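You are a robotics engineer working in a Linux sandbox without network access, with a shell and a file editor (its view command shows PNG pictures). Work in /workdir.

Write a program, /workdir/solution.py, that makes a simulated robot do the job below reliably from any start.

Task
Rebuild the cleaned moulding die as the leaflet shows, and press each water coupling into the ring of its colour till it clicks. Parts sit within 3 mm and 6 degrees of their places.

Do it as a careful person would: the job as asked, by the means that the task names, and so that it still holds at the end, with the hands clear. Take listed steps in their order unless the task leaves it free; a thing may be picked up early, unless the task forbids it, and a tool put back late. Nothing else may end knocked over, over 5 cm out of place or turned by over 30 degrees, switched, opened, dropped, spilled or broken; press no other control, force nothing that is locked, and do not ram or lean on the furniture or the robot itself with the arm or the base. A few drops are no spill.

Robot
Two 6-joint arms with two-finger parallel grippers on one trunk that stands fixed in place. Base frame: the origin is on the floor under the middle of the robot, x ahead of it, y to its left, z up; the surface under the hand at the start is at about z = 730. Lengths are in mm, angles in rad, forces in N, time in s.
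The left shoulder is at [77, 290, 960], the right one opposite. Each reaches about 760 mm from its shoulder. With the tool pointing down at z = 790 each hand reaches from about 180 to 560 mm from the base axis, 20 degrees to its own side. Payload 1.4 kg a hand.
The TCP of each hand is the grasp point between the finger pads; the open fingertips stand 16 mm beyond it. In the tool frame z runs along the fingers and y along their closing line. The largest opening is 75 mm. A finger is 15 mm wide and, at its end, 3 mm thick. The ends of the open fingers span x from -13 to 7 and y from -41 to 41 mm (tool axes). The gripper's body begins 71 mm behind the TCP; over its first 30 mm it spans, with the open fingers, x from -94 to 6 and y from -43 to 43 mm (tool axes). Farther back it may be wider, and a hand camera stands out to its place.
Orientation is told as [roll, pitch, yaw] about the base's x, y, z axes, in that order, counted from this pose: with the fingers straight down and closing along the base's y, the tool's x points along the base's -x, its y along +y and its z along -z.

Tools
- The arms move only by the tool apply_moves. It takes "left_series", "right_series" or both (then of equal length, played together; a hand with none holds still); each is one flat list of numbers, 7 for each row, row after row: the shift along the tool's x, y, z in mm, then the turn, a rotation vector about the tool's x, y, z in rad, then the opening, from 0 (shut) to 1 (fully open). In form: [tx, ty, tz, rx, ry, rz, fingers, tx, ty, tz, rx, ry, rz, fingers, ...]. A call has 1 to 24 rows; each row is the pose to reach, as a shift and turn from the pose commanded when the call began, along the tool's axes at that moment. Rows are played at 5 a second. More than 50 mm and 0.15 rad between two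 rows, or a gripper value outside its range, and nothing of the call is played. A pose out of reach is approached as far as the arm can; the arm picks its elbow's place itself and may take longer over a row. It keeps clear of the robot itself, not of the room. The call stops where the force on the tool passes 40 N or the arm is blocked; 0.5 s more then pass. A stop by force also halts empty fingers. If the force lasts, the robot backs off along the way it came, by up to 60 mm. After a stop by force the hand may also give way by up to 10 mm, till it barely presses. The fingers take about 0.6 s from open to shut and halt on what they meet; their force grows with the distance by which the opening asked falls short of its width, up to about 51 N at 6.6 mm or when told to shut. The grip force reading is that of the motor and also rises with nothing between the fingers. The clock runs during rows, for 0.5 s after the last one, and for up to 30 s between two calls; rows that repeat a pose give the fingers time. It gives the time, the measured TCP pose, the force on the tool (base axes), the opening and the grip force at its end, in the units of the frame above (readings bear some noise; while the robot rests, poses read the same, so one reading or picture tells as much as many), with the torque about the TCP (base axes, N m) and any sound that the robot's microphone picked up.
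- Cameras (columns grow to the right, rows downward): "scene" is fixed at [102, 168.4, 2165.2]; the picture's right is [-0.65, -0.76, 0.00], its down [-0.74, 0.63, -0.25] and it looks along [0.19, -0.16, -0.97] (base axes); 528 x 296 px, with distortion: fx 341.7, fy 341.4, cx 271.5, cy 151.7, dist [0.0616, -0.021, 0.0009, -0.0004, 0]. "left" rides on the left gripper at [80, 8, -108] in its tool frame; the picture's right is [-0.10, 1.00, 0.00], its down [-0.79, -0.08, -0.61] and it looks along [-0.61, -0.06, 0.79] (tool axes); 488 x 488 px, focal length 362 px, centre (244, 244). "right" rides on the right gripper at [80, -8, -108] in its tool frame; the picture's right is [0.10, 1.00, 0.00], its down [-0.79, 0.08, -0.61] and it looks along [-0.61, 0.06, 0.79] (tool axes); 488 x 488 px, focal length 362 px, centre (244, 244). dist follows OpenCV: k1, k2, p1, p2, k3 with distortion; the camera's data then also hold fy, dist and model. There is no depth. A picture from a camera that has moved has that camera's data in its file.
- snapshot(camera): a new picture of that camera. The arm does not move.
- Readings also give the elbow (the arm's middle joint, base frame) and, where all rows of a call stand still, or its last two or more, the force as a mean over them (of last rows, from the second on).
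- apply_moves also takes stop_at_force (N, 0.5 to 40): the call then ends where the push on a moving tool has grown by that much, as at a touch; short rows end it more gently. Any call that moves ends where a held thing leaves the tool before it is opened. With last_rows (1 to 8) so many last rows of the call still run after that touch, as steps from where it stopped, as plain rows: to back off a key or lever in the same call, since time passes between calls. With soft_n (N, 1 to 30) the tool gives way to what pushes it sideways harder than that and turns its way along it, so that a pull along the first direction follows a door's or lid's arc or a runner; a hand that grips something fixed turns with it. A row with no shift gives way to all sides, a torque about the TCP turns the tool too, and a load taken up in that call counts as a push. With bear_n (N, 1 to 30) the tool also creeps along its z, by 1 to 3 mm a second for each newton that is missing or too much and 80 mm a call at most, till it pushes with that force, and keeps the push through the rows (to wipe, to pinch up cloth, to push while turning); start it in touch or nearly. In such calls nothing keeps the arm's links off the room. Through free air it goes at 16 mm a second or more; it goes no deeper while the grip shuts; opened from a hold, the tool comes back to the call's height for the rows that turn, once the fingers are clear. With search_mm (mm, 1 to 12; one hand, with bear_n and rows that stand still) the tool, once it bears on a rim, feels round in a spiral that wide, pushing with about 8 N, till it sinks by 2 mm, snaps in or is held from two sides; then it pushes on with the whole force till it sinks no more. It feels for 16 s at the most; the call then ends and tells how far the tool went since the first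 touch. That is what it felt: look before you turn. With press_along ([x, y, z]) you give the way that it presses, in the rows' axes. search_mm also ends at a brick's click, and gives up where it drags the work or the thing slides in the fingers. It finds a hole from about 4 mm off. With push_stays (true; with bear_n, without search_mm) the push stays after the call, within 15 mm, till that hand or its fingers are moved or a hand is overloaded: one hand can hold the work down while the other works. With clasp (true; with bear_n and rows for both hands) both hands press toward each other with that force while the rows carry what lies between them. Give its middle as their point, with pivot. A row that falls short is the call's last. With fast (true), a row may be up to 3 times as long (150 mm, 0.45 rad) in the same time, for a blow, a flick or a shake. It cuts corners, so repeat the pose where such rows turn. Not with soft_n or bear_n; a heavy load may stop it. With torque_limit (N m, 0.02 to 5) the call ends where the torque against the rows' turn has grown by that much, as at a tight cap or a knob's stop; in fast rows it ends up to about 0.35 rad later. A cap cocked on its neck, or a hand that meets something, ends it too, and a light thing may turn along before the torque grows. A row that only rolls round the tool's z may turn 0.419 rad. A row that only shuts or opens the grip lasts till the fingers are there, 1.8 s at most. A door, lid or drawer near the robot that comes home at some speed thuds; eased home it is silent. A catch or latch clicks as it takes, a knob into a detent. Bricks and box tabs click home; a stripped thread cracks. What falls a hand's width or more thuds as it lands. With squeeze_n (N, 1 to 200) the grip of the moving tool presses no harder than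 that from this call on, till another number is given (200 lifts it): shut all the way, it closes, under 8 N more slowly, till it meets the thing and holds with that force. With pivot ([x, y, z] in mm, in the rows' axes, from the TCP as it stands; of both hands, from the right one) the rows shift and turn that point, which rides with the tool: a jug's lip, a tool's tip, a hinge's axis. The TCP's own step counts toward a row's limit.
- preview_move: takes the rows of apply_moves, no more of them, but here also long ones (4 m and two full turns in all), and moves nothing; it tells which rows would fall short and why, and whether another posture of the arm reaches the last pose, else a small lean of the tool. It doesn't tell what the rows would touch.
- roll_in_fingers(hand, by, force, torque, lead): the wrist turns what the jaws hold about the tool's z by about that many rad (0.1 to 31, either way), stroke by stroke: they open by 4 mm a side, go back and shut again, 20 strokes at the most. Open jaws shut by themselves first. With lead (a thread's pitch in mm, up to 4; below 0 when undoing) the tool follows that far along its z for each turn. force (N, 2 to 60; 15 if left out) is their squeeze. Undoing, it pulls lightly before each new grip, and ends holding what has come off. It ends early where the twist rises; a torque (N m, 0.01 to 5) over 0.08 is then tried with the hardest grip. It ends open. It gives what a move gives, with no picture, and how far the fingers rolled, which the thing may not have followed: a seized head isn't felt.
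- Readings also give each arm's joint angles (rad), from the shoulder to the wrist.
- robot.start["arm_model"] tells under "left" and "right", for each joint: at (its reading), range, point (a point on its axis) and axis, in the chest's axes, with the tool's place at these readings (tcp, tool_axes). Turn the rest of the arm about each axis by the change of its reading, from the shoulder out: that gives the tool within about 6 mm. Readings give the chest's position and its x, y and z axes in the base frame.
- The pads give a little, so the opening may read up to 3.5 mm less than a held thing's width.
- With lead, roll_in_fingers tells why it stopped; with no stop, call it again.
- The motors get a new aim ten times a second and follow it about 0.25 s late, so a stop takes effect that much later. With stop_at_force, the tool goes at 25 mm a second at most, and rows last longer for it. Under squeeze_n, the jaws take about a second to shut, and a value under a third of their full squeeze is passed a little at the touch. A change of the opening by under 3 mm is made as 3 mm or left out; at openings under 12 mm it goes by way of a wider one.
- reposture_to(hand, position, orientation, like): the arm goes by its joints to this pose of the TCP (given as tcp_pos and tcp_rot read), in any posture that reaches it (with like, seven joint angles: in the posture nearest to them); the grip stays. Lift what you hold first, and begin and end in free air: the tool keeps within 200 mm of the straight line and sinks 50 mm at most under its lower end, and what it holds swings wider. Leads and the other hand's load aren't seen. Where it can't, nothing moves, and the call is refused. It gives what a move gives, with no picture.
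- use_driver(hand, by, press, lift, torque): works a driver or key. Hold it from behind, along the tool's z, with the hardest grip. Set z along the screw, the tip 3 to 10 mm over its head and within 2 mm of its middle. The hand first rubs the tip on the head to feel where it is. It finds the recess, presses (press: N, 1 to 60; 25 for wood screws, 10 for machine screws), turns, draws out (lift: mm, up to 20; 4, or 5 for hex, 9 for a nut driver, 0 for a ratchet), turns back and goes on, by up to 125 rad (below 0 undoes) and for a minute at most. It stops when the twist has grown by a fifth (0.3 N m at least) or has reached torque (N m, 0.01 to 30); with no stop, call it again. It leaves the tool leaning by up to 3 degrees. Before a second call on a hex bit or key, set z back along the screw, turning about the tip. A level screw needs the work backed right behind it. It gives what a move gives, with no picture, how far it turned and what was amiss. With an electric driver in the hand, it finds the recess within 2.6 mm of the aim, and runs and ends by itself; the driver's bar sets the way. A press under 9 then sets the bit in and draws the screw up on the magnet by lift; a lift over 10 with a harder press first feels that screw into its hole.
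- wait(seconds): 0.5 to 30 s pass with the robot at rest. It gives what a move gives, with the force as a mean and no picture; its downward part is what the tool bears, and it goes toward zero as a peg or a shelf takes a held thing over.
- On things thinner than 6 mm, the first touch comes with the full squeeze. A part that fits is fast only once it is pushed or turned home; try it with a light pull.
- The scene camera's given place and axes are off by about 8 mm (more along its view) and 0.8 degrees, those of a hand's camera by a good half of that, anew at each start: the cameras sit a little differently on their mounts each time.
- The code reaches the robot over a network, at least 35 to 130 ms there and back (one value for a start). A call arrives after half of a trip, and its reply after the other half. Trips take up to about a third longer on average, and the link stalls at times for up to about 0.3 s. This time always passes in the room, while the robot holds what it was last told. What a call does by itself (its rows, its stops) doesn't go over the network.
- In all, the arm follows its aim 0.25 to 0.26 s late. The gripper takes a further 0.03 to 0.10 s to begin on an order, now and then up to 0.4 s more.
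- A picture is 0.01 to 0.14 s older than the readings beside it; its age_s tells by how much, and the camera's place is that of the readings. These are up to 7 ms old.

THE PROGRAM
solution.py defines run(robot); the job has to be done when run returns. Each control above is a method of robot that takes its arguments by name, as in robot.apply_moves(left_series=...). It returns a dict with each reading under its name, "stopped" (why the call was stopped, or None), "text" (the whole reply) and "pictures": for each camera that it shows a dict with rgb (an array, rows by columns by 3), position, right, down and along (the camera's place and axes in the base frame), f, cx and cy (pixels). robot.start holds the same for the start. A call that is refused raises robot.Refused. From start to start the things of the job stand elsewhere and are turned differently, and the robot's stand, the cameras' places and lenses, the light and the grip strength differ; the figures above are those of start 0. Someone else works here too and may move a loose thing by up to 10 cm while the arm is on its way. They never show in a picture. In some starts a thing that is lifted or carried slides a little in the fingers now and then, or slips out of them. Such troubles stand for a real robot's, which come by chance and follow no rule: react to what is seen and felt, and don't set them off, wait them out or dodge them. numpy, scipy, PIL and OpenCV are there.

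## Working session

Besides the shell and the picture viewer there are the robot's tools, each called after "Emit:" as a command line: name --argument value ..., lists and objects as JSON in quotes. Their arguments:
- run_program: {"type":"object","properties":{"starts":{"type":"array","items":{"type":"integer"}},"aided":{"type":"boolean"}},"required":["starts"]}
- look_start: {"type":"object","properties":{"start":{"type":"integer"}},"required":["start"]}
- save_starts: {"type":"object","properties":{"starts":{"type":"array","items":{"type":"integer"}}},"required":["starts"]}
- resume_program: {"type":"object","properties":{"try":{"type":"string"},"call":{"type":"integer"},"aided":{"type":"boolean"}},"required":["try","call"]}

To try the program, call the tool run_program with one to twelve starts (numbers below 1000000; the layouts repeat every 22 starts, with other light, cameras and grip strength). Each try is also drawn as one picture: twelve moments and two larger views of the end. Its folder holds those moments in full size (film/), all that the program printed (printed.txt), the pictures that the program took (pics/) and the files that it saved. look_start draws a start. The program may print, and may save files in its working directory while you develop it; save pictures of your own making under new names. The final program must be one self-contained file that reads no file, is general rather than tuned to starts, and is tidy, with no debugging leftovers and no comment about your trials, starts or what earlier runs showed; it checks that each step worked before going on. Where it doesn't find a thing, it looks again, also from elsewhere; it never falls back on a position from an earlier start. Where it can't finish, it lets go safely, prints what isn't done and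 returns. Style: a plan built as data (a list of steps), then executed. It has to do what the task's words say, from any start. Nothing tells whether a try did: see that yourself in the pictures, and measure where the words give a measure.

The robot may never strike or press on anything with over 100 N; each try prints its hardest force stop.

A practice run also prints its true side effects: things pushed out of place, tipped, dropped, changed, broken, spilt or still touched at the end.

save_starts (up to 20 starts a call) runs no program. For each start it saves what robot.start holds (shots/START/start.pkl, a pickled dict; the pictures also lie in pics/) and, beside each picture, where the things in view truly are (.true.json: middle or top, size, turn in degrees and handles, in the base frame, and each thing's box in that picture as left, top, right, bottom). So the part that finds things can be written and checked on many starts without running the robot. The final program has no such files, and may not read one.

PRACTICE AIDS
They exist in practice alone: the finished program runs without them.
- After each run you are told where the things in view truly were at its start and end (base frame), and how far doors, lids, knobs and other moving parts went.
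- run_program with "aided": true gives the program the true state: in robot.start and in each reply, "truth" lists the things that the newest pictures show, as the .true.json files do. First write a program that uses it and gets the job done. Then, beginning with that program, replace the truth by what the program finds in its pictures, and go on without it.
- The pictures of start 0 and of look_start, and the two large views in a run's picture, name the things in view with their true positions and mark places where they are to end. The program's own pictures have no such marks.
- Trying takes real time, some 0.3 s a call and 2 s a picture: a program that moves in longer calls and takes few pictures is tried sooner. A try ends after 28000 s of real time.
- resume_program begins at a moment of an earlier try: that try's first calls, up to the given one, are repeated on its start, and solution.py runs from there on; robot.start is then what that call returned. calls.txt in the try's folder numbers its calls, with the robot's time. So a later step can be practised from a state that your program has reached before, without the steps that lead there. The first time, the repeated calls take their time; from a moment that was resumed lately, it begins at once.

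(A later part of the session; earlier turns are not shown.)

```bash
cd /workdir && cat src/f_view.py src/g_fit.py src/g_votes.py src/g_wsearch.py
```

```text
# ----------------------------------------------------------------- pictures

def picture_frame(picture):
    axes = np.c_[picture["right"], picture["down"], picture["along"]]
    return frame(nearest_rotation(axes), picture["position"])


def sample(image, pixels):
    pixels = np.asarray(pixels, np.float32)
    flat = pixels.reshape(-1, 2)
    count = len(flat)
    grid = np.concatenate([flat, np.zeros((-count % 512 or 512, 2), np.float32)]).reshape(-1, 512, 2)
    values = cv2.remap(image, grid, None, cv2.INTER_LINEAR)
    return values.reshape((-1,) + image.shape[2:])[:count].reshape(pixels.shape[:-1] + image.shape[2:])


class Lens:
    """A hand camera's optics, and which of its pixels the hand leaves free."""

    def __init__(self, picture):
        self.f, self.centre = picture["f"], np.array([picture["cx"], picture["cy"]], float)
        self.size, self.gain = np.shape(picture["rgb"])[:2], np.ones(3)

    def project(self, local):
        return self.centre + self.f * local[..., :2] / np.maximum(local[..., 2:], 1.0)

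    def free(self, mount, gap, front_only=False):
        mask = np.zeros(self.size, np.uint8)
        mask[3:-3, 3:-3] = 1
        for patch in hand_cover(gap, front_only):
            pixels = np.clip(self.project(apply(inv(mount), patch)), -3000, 3000)
            cv2.fillConvexPoly(mask, cv2.convexHull(np.rint(pixels).astype(np.int32)), 0)
        return 255 * cv2.erode(mask, np.ones((3, 3) if front_only else (7, 7), np.uint8))


class View:
    """A hand camera's picture with the camera's frame in the world."""

    def __init__(self, rgb, lens, camera, free):
        self.rgb, self.lens, self.camera, self.free = rgb, lens, camera, free
        self.logarithm = (4000 * np.log(self.smooth() + 25)).astype(np.uint16)

    def smooth(self):
        return cv2.GaussianBlur(np.asarray(self.rgb, np.float32), (0, 0), 0.8)

    def tones(self, pixels):
        return sample(self.logarithm, pixels) * np.float32(0.01)

    @property
    def eye(self):
        return self.camera[:3, 3]

    def project(self, points, camera=None):
        camera = self.camera if camera is None else camera
        return self.lens.project((points - camera[:3, 3]) @ camera[:3, :3])

    def rays(self, pixels):
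        flat = (np.asarray(pixels, float) - self.lens.centre) / self.lens.f
        return unit(np.concatenate([flat, np.ones_like(flat[..., :1])], -1)) @ self.camera[:3, :3].T

    def ground(self, pixels, z):
        rays = self.rays(pixels)
        return self.eye + rays * ((z - self.eye[2]) / np.minimum(rays[..., 2], -1e-3))[..., None]

    def sees(self, points, blockers=()):
        seen = sample(self.free, self.project(points)) == 255
        for thing in blockers:
            seen[seen] = ~thing.hides(self.eye, points[seen])
        return seen

    def normals(self, points, tangents):
        pixels = self.project(points)
        along = unit(self.project(points + 0.1 * tangents) - pixels)
        return pixels, np.c_[along[:, 1], -along[:, 0]]

    def edges(self, pixels, normals, reach, least=1.0):
        """For each pixel, the offset along its normal to the likeliest edge, and its strength."""
        offsets = np.arange(-reach - 1, reach + 1.01, 0.5)
        across = pixels[:, None] + normals[:, None] * offsets[:, None]
        side = (normals[:, ::-1] * [-1, 1])[:, None]
        profile = self.tones([across + k * side for k in (-1.2, 0, 1.2)]).mean(0)
        slope = norm(profile[:, 2:] - profile[:, :-2])
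        before, here, after = slope[:, :-2], slope[:, 1:-1], slope[:, 2:]
        peaks = (here >= before) & (here > after) & (here > least)
        merit = peaks * np.sqrt(np.minimum(here, 12)) * np.exp(-0.5 * (offsets[2:-2] / (0.8 * reach)) ** 2)
        pick = np.arange(len(pixels)), merit.argmax(1)
        a, b, c = before[pick], here[pick], after[pick]
        found = offsets[2:-2][pick[1]] + 0.25 * (a - c) / np.minimum(a - 2 * b + c, -1e-6)
        return np.where(peaks[pick], found, 0.0), b * peaks[pick]

    def slopes(self, points, normals, pivot):
        """How far pixels move along their normals when the points are nudged about a pivot."""
        R = self.camera[:3, :3]
        local = (points - self.eye) @ R
        depth = local[:, 2:]
        pull = np.c_[normals, -(normals * local[:, :2]).sum(1, keepdims=True) / depth] * self.lens.f / depth
        pull = pull @ R.T
        return np.c_[pull, cross(points - pivot, pull)]


def robust_step(J, offsets, scale, stiffness, drift, noise=0.5):
    """The nudge that explains the offsets, outliers aside, against a prior; and its information."""
    x = np.zeros(J.shape[1])
    for _ in range(6):
        weights = 1 / (1 + ((offsets - J @ x) / scale) ** 2) ** 2 / noise ** 2
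        information = (J.T * weights) @ J + stiffness
        x = np.linalg.solve(information, (J.T * weights) @ offsets - stiffness @ drift)
    return x, information


def align_camera(view, outline, reaches, spread=(15.0, 0.08), blockers=()):
    """Moves the view's camera till the outline lies on edges: (points matched, share, covariance)."""
    points, tangents = outline
    first = view.camera
    stiffness = np.diag(np.repeat(spread, 3) ** -2.0)
    for reach in reaches:
        seen = view.sees(points, blockers)
        if seen.sum() < 20:
            return 0, 0.0, None
        pixels, normals = view.normals(points[seen], tangents[seen])
        offsets, strength = view.edges(pixels, normals, reach, 1.5)
        J = -view.slopes(points[seen], normals, view.eye)
        found = strength > 0
        x, information = robust_step(J[found], offsets[found], reach / 2.5, stiffness, difference(view.camera, first))
        view.camera = nudged(view.camera, x)
    matched = found & (np.abs(offsets - J @ x) < 0.6)
    return int(matched.sum()), float(matched.mean()), np.linalg.inv(information)


def colour_spots(view):
    hue, saturation, value = np.moveaxis(cv2.cvtColor(view.smooth() / 255, cv2.COLOR_RGB2HSV), -1, 0)
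    masks = {"blue": (hue > 205) & (hue < 255) & (saturation > 0.3),
             "red": ((hue < 16) | (hue > 340)) & (saturation > 0.42),
             "yellow": (hue > 44) & (hue < 80) & (saturation > 0.38)}
    spots = []
    for colour, mask in masks.items():
        count, _, stats, middles = cv2.connectedComponentsWithStats((mask & (value > 0.22)).astype(np.uint8))
        spots += [(colour, middles[i]) for i in range(1, count) if 30 < stats[i, 4] < 9000]
    return spots


def find_die(view):
    """Corrects a camera frame whose height and tilt are roughly right; gives the covariance, or None."""
    marks = RINGS + [("yellow", *LABEL)]
    wanted = np.array([complex(x, y) for _, x, y in marks])
    spots = colour_spots(view)
    places = np.array([complex(*view.ground(pixel, 0.0)[:2]) for _, pixel in spots])
    alike = [[i for i, spot in enumerate(spots) if spot[0] == mark[0]] for mark in marks]
    guesses = {}
    for a, b in ((0, 1), (1, 2), (2, 3), (0, 2), (1, 3)):
        for i, j in ((i, j) for i in alike[a] for j in alike[b] if i != j):
            ratio = (places[j] - places[i]) / (wanted[b] - wanted[a])
            if not 0.6 < abs(ratio) < 1.6:
                continue
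            pairs = []
            for k, options in enumerate(alike):
                misses = np.abs(places[options] - places[i] - ratio * (wanted[k] - wanted[a]))
                if options and misses.min() < (45 if k == 4 else 11):
                    pairs.append((k, options[misses.argmin()]))
            if len(pairs) >= 3:
                guesses[tuple(pairs)] = np.angle(ratio), places[i] - ratio * wanted[a]
    first, best = view.camera, (0, None, view.camera)
    for pairs, (angle, origin) in sorted(guesses.items(), key=lambda g: -len(g[0]))[:6]:
        rough = inv(frame(turn(EZ * angle), [origin.real, origin.imag, 0])) @ first
        points = np.array([[*marks[k][1:], 0.0] for k, _ in pairs])
        pixels = np.array([spots[i][1] for _, i in pairs])
        x = least_squares(lambda x: np.r_[(view.project(points, nudged(rough, x)) - pixels).ravel() / 2,
                                          x / [80, 80, 15, 0.1, 0.1, 0.3]],
                          np.zeros(6), loss="soft_l1", x_scale=[1, 1, 1, 0.004, 0.004, 0.004]).x
        view.camera = nudged(rough, x)
        count, share, covariance = align_camera(view, die_outline(), (14, 10, 7, 5, 3, 2, 2))
        if share > 0.5 and count > max(best[0], 150):
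            best = count, covariance, view.camera
    view.camera = best[2]
    return best[1]



# ------------------------------------------------------------- finding parts

def best_views(views, thing, blockers, count):
    """The views that show most of a thing, and most sharply."""
    points = apply(thing.pose, thing.shape.core[0][::5])
    worth = np.array([view.sees(points).mean() / norm(view.eye - thing.middle) for view in views])
    order = [i for i in np.argsort(-worth)[:2 * count] if worth[i] > 0]
    for i in order:
        worth[i] = views[i].sees(points, in_the_way(views[i], thing, blockers)).mean() / norm(views[i].eye - thing.middle)
    return [views[i] for i in sorted(order, key=lambda i: -worth[i])[:count] if worth[i] > 0]


def in_the_way(view, thing, blockers):
    """The blockers that come near the line of sight to a thing."""
    line_of_sight = thing.middle + steps(0, 1, 0.03)[:, None] ** 2 * (view.eye - thing.middle)
    return [b for b in blockers if b is not thing and b.distance(line_of_sight).min() < thing.shape.reach + 8]


def fit_thing(thing, views, blockers, reaches, spread):
    """Moves a thing till its outline lies on edges in the views: (points matched, share, covariance)."""
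    first, stiffness = thing.pose, np.diag(np.asarray(spread, float) ** -2)
    hiding = [in_the_way(view, thing, blockers) for view in views]
    for reach in reaches:
        rows = []
        for view, others in zip(views, hiding):
            points, tangents = thing.outline(view.eye)
            seen = view.sees(points, others)
            if seen.sum() > 5:
                pixels, normals = view.normals(points[seen], tangents[seen])
                tolerance = np.full(len(pixels), max(0.7, 0.45 * view.lens.f / norm(view.eye - thing.middle)))
                rows.append((view.slopes(points[seen], normals, thing.middle), *view.edges(pixels, normals, reach, 1.5), tolerance))
        if not rows:
            return 0, 0.0, None
        J, offsets, strength, tolerance = joined(rows)
        found = strength > 0
        x, information = robust_step(J[found], offsets[found], reach / 2.5, stiffness, difference(thing.pose, first), 1.0)
        thing.pose = nudged(thing.pose, x)
    matched = found & (np.abs(offsets - J @ x) < tolerance)
    return int(matched.sum()), float(matched.mean()), np.linalg.inv(information)


def scan(thing, views, blockers, turns, shifts):
    """Of a thing's pose turned and shifted in these ways, the one whose outline lies best on edges."""
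    scores = np.zeros((len(turns), len(shifts)))
    poses = frame(turns @ thing.pose[:3, :3], thing.middle)
    for view in views:
        others, weight = in_the_way(view, thing, blockers), 200 / norm(view.eye - thing.middle)
        moves = view.project(thing.middle + shifts) - view.project(thing.middle)
        for pose, score in zip(poses, scores):
            points, tangents = (column[::2] for column in Thing(thing.shape, pose).outline(view.eye))
            seen = view.sees(points, others)
            if seen.sum() > 5:
                pixels, normals = view.normals(points[seen], tangents[seen])
                sides = [view.tones(moves[:, None] + pixels + k * normals) for k in (-1.7, 1.7)]
                score += weight * (np.sqrt(np.minimum(norm(sides[0] - sides[1]), 20)) - 1.5).sum(1)
    i, j = np.unravel_index(scores.argmax(), scores.shape)
    return shifted(poses[i], shifts[j])


# ------------------------------------------------------- colours seen in space

UNSEEN, FLOOR, OTHER = 0, 1, 2
COLOURS = {"grey": 3, "black": 4, "brass": 5, "copper": 6, "red": 7, "blue": 8}
MAT_COLOUR = np.array([68, 90, 95.5])
TINTS = [(FLOOR, -0.25, 0.06), (FLOOR, 0.15, -0.27), (FLOOR, 0.19, -0.36), (FLOOR, -0.34, -0.2), (3, -0.04, -0.02),
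         (5, 0.17, -0.7), (5, -0.05, -0.65), (6, 0.45, -0.42), (7, 0.9, -0.15), (8, -0.35, 0.45)]


def balance(views):
    """Sets the colour gain of the views' camera from the mat."""
    x, y = combinations(steps(-180, 120, 10), steps(-410, 410, 10))
    points = np.c_[x, y, 0 * x + MAT]
    seen = [sample(view.smooth(), view.project(points[view.sees(points, [DIE] + RACKS)])) for view in views]
    views[0].lens.gain = MAT_COLOUR / np.median(np.vstack(seen), 0)


def silhouette(view, things):
    mask = np.zeros(view.lens.size, np.uint8)
    for thing in things:
        local = apply(inv(view.camera) @ thing.pose, thing.shape.edges[0])
        local = local[local[:, 2] > 20]
        if len(local) > 2:
            cv2.fillConvexPoly(mask, cv2.convexHull(np.rint(view.lens.project(local)).astype(np.int32)), 1)
    return cv2.dilate(mask, np.ones((5, 5), np.uint8)) > 0


def labels(view, plain=(), printed=()):
    """Each pixel's colour; grey counts for nothing on the plain things, nor any colour on the printed ones."""
    rgb = view.smooth() * view.lens.gain.astype(np.float32)
    tone = np.log(rgb + 8)
    red, blue = tone[..., 0] - tone[..., 1], tone[..., 2] - tone[..., 1]
    nearest = np.argmin([(red - a) ** 2 + (blue - b) ** 2 for _, a, b in TINTS], 0)
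    label = np.array([tint[0] for tint in TINTS], np.uint8)[nearest]
    label[(rgb.max(-1) < 46) & (label <= COLOURS["grey"])] = COLOURS["black"]
    label[silhouette(view, plain) & (label == COLOURS["grey"]) | silhouette(view, printed) & (label != FLOOR)] = OTHER
    return label * (view.free > 0)


class Votes:
    """For each cell of space and each colour: how well the views agree that the colour is there."""

    def __init__(self, views, low, high, pitch, plain=(), printed=()):
        self.low, self.pitch = np.array(low, float), pitch
        self.size = np.ceil((np.array(high) - low) / pitch).astype(int) + 1
        self.share = {name: np.zeros(self.size[[2, 0, 1]], np.float16) for name in [*COLOURS, "floor"]}
        bits = np.uint64(1) << np.arange(9, dtype=np.uint64) * np.uint64(7)
        bits[UNSEEN] = 0
        labelled = [labels(view, plain, printed) for view in views]
        x, y = np.ogrid[:self.size[0], :self.size[1]]
        for k in range(self.size[2]):
            packed = np.zeros(self.size[:2], np.uint64)
            for view, label in zip(views, labelled):
                f, (cx, cy) = view.lens.f, view.lens.centre
                P = np.array([[f, 0, cx], [0, f, cy], [0, 0, 1]]) @ inv(view.camera)[:3]
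                H = np.c_[P[:, 1] * pitch, P[:, 0] * pitch, P @ [*self.low[:2], self.low[2] + k * pitch, 1]]
                seen = cv2.warpPerspective(label, H, packed.shape[::-1], flags=cv2.WARP_INVERSE_MAP | cv2.INTER_NEAREST)
                depth = H[2, 0] * y + (H[2, 1] * x + H[2, 2])
                packed += bits[seen * ((depth > 40) & (depth < 520))]
            counts = [(packed >> np.uint64(7 * i)).astype(np.uint8) & 127 for i in range(9)]
            rest = 0.3 * sum(counts) + 1.2 * counts[FLOOR] + 1
            for name, i in COLOURS.items():
                self.share[name][k] = counts[i] / (0.7 * counts[i] + rest)
            self.share["floor"][k] = counts[FLOOR] / (sum(counts) + 0.5)

    def cells(self, points):
        index = np.clip(np.rint((points - self.low) / self.pitch).astype(int), 0, self.size - 1)
        return index[..., 2], index[..., 0], index[..., 1]

    def agreement(self, shape, poses):
        """How well a shape at each pose is filled with its colours and has none of them round it."""
        scores = []
        for colour in set(shape.core[1]):
            inner, outer = (self.share[colour][self.cells(apply(poses, points[np.array(names) == colour]))]
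                            for points, names in (shape.core, shape.halo))
            scores.append(inner.mean(-1, dtype=np.float32) - outer.mean(-1, dtype=np.float32))
        return (np.min(scores, 0) + np.mean(scores, 0)) / 2


def find_face(votes, width, height, xs, ys, headings):
    """The frame at the foot of a wide thing's near face, x pointing into it, and how clearly it stands out."""
    inner = [[5, y, 0] for y in steps(8 - width / 2, width / 2 - 8, 30)]
    outer = [[-5, y, 0] for _, y, _ in inner]
    for x, side in zip(*combinations(steps(5, 45, 4), [-1, 1])):
        inner.append([x, side * (width / 2 - 5), height])
        outer.append([x, side * (width / 2 + 5), height])
    x, y, heading = combinations(xs, ys, headings)
    faces = frame(about(EZ, heading), np.c_[x, y, 0 * x + TABLE])

    def floor(points):
        return np.concatenate([votes.share["floor"][votes.cells(apply(some, points))].mean(1)
                               for some in np.array_split(faces, len(faces) // 2000 + 1)])

    contrast = floor(outer) - floor(inner)
    return faces[contrast.argmax()], contrast.max()


def find_furniture(views):
    """The leaflet on its stand behind the mat and the case beside it, as far as they are there."""
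    votes = Votes(views, [-300, -720, TABLE + 1], [420, 720, TABLE + 31], 3.0)
    wanted = [("leaflet", Box((297, 420, 4), "grey"), frame(turn(-LEAFLET_TILT * EY), [3, 0, 5]) @ frame(p=[148.5, 0, -2]),
               0, steps(120, 340, 4), steps(-400, 400, 5), steps(-0.4, 0.4, 0.025)),
              ("case", Box((226, 306, 30), "grey"), frame(p=[113, 0, 15]),
               30, steps(-140, 70, 5), steps(-560, -425, 4), steps(-0.3, 0.3, 0.025) - np.pi / 2)]
    found = []
    for name, shape, offset, *ranges in wanted:
        face, contrast = find_face(votes, 2 * shape.half[1], *ranges)
        if contrast > 0.15:
            found.append(Thing(shape, face @ offset, name))
            fit_thing(found[-1], views, [DIE], (12, 9, 7, 5, 3, 2), [8, 8, 0.3, 0.001, 0.001, 0.02])
    return found


SURE = 0.66


def attitudes(shape):
    """Groups of ways in which a shape may rest on the bench, the likeliest first."""
    if isinstance(shape, Turned):
        headings = about(EZ, np.arange(20) * np.pi / 10)
        tilted = [np.concatenate([headings @ about(EY, tilt) for tilt in tilts])
                  for tilts in ([np.pi / 2], [0.3], [1.3, 1.9], [0.7, 1.0])]
        return [np.eye(3)[None], *tilted, DOWN[None]]
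    headings = about(EZ, np.arange(16) * np.pi / 16)
    tilted = [R @ headings for R in turn(np.array([EX, EY, -EX, -EY]) * 0.33)]
    return [headings, *tilted, headings @ turn(EX * np.pi / 2), headings @ turn(EY * np.pi / 2)]


def twins(part):
    """Other names and poses that fill much the same space, so that only edges tell them from this one."""
    if isinstance(part.shape, Turned):
        turns = [DOWN]
    elif part.shape.holes:
        turns = [turn(EZ * np.pi / 2)]
    else:
        turns = [*about(EY, np.arange(1, 4) * np.pi / 2)]
    kin = [name for name in SHAPES if name != part.name and "pillar" in name and "pillar" in part.name]
    return [(part.name, part.pose @ frame(R)) for R in turns] + [(name, part.pose) for name in kin]


def racked(shape):
    """Poses in those holes of the racks that take this shape."""
    if isinstance(shape, Box):
        return []
    stem = shape.z[shape.r.argmax()]
    return [frame(p=[*(rack.middle[:2] + (x, y)), max(MAT + rack.shape.height - stem, MAT + shape.height / 2)])
            for rack in RACKS for x, y, r in rack.shape.holes if r >= shape.r[1]]


def guesses(votes, shape, rotations, ground, count):
    """Resting poses, well apart, at which a shape agrees best with the colours seen."""
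    colour = max(set(shape.core[1]) - {"brass"} or {"brass"})
    thick = cv2.blur(votes.share[colour].max(0).astype(np.float32), (2 * int(shape.half.min() / 4) + 1,) * 2)
    spots = np.argwhere(thick > 0.25)
    spots = spots[np.argsort(-thick[tuple(spots.T)])[:5000]] * votes.pitch + votes.low[:2]
    spots = np.c_[spots, np.zeros(len(spots))]
    skin = shape.skin(max(4.0, shape.reach / 3))
    batches = []
    for R in rotations:
        points = skin @ R.T
        under = points[points[:, 2] < points[:, 2].min() + 25]
        resting = frame(R, spots - ground.headroom(spots[:, None] + under)[:, None] * EZ)
        scores = votes.agreement(shape, resting)
        best = np.argsort(-scores)[:300]
        batches.append((resting[best], scores[best]))
    poses, scores = joined(batches)
    chosen = []
    while len(chosen) < count and len(scores) and scores.max() > 0.06:
        chosen.append(poses[scores.argmax()])
        apart = norm(poses[:, :2, 3] - chosen[-1][:2, 3]) > 0.6 * shape.reach
        poses, scores = poses[apart], scores[apart]
    return chosen


def knob_evidence(part, views, others):
    """From -1 to 1: how much more grooved a coupling looks at its upper end than at its lower one."""
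    grooves = [[1.5], [1.5]]
    for view in views:
        eye, hiding = apply(inv(part.pose), view.eye), in_the_way(view, part, others)
        for end, found in zip((1, -1), grooves):
            z, angle = np.meshgrid(1 + end * steps(11.5, 16.5, 0.5), np.arctan2(eye[1], eye[0]) + steps(-0.9, 0.9, 0.2))
            points = apply(part.pose, np.stack([4.4 * np.cos(angle), 4.4 * np.sin(angle), z], -1).reshape(-1, 3))
            if -0.75 < end * unit(eye)[2] < 0.87 and view.sees(points, hiding).mean() > 0.9:
                tone = view.tones(view.project(points)).reshape(z.shape + (3,)).mean((0, 2))
                found.append(np.abs(tone[:-4] - 2 * tone[2:-2] + tone[4:]).max())
    return float(np.clip(np.log(np.mean(grooves[0]) / np.mean(grooves[1])), -1, 1))


def overlaps(thing, others):
    def inside(a, b):
        return (b.distance(apply(a.pose, a.shape.core[0])) < -0.5).mean() > 0.1

    return any(inside(thing, other) or inside(other, thing) for other in others
               if norm(other.middle - thing.middle) < other.shape.reach + thing.shape.reach)


class Search:
    """A search for parts in a region: colours suggest where they are, and edges decide."""

    def __init__(self, views, known, low, high):
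        plain = RACKS + [STICKER]
        self.views, self.known, self.solid = views, known, [thing for thing in known if thing not in plain]
        self.votes = Votes(views, [*low, TABLE + 1], [*high, 42], 2.0, plain, self.solid)
        self.ground = Heights.table().plus([BOARD] + known)
        self.narrowed = Heights(cv2.erode(self.ground.cells, np.ones((5, 5), np.uint8)))
        self.rivals, self.sure, self.hinted = [], [], []

    def judge(self, name, pose):
        """The part fitted from this pose, with its merit."""
        part, others = Thing(SHAPES[name], pose, name), self.known + self.sure
        tilt = 0.003 if abs(pose[2, 2]) > 0.9999 else 0.1
        views = best_views(self.views, part, others, 7)
        count, share, _ = fit_thing(part, views, others, (6, 4, 3, 2), [4, 4, 3, tilt, tilt, 0.2])
        skin = apply(part.pose, part.shape.skin(3.0))
        above, sunk = max(self.ground.headroom(skin), 0), max(-self.narrowed.headroom(skin), 0)
        afloat = min([above + sunk] + [norm(seat[:3, 3] - part.middle) for seat in racked(part.shape) + self.hinted])
        if above + sunk < 2:
            part.pose = shifted(part.pose, (sunk - above) * EZ)
        part.merit = (share * count / (count + 25) + 0.5 * min(self.votes.agreement(part.shape, part.pose), 0.45)
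                      + 0.03 * (part.pose[2, 2] - np.clip(afloat - 1.5, 0, 5)) - 0.02)
        if "coupling" in name:
            part.merit += 0.06 * (knob_evidence(part, views, others) - 0.6) - 0.1 * (part.pose[2, 2] < -0.8)
        return part

    def weigh(self, name, pose):
        """The likeliest readings of what lies near this pose."""
        best, others = self.judge(name, pose), self.known + self.sure
        if best.merit < SURE:
            part, boxy = Thing(best.shape, pose), isinstance(best.shape, Box)
            axis = pose[:3, np.abs(pose[2, :3]).argmax()] if boxy else EZ
            angles = steps(-1.5, 1.5, 0.14) if boxy else np.unique(steps(-0.3, 0.3, 0.15) * (abs(pose[2, 2]) < 1))
            span = steps(-0.42 * part.shape.reach, 0.42 * part.shape.reach, 2.1)
            pose = scan(part, best_views(self.views, part, others, 5), others, about(axis, angles),
                        np.column_stack(combinations(span, span, [0])))
            best = max(best, self.judge(name, pose), key=lambda part: part.merit)
        return [best] + [self.judge(*twin) for twin in twins(best) if best.merit > 0.4]

    def choose(self, wanted):
        chosen = []
        for part in sorted(self.rivals, key=lambda part: -part.merit):
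            expected = part.merit > 0.5 and any(norm(pose[:3, 3] - part.middle) < 8 for pose in self.hinted)
            if (sum(c.name == part.name for c in chosen) < wanted.count(part.name)
                    and not overlaps(part, chosen if expected else chosen + self.solid)):
                chosen.append(part)
        return chosen

    def find(self, wanted, hint=None):
        """The best reading for each name in a list, the surest first; hint is a part as it was last known."""
        def complete(name):
            return sum(part.name == name for part in self.sure) == wanted.count(name)

        if hint:
            self.hinted = [hint.pose]
            self.rivals += self.weigh(hint.name, hint.pose)
        for rank in range(7):
            for name, shape in SHAPES.items():
                if complete(name) or rank >= len(attitudes(shape)):
                    continue
                poses = [pose for pose in racked(shape) if rank == 0 and self.votes.agreement(shape, pose) > 0.1]
                patience = len(poses) + (8 if rank == 0 else 3)
                for pose in poses + guesses(self.votes, shape, attitudes(shape)[rank], self.narrowed, 16):
                    if patience > 0 and not complete(name) and not overlaps(Thing(shape, pose), self.sure):
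                        tried = self.weigh(name, pose)
                        self.rivals += tried
                        patience -= max(part.merit for part in tried) < SURE
                        self.sure = [part for part in self.choose(wanted) if part.merit > SURE]
        return self.choose(wanted)
```

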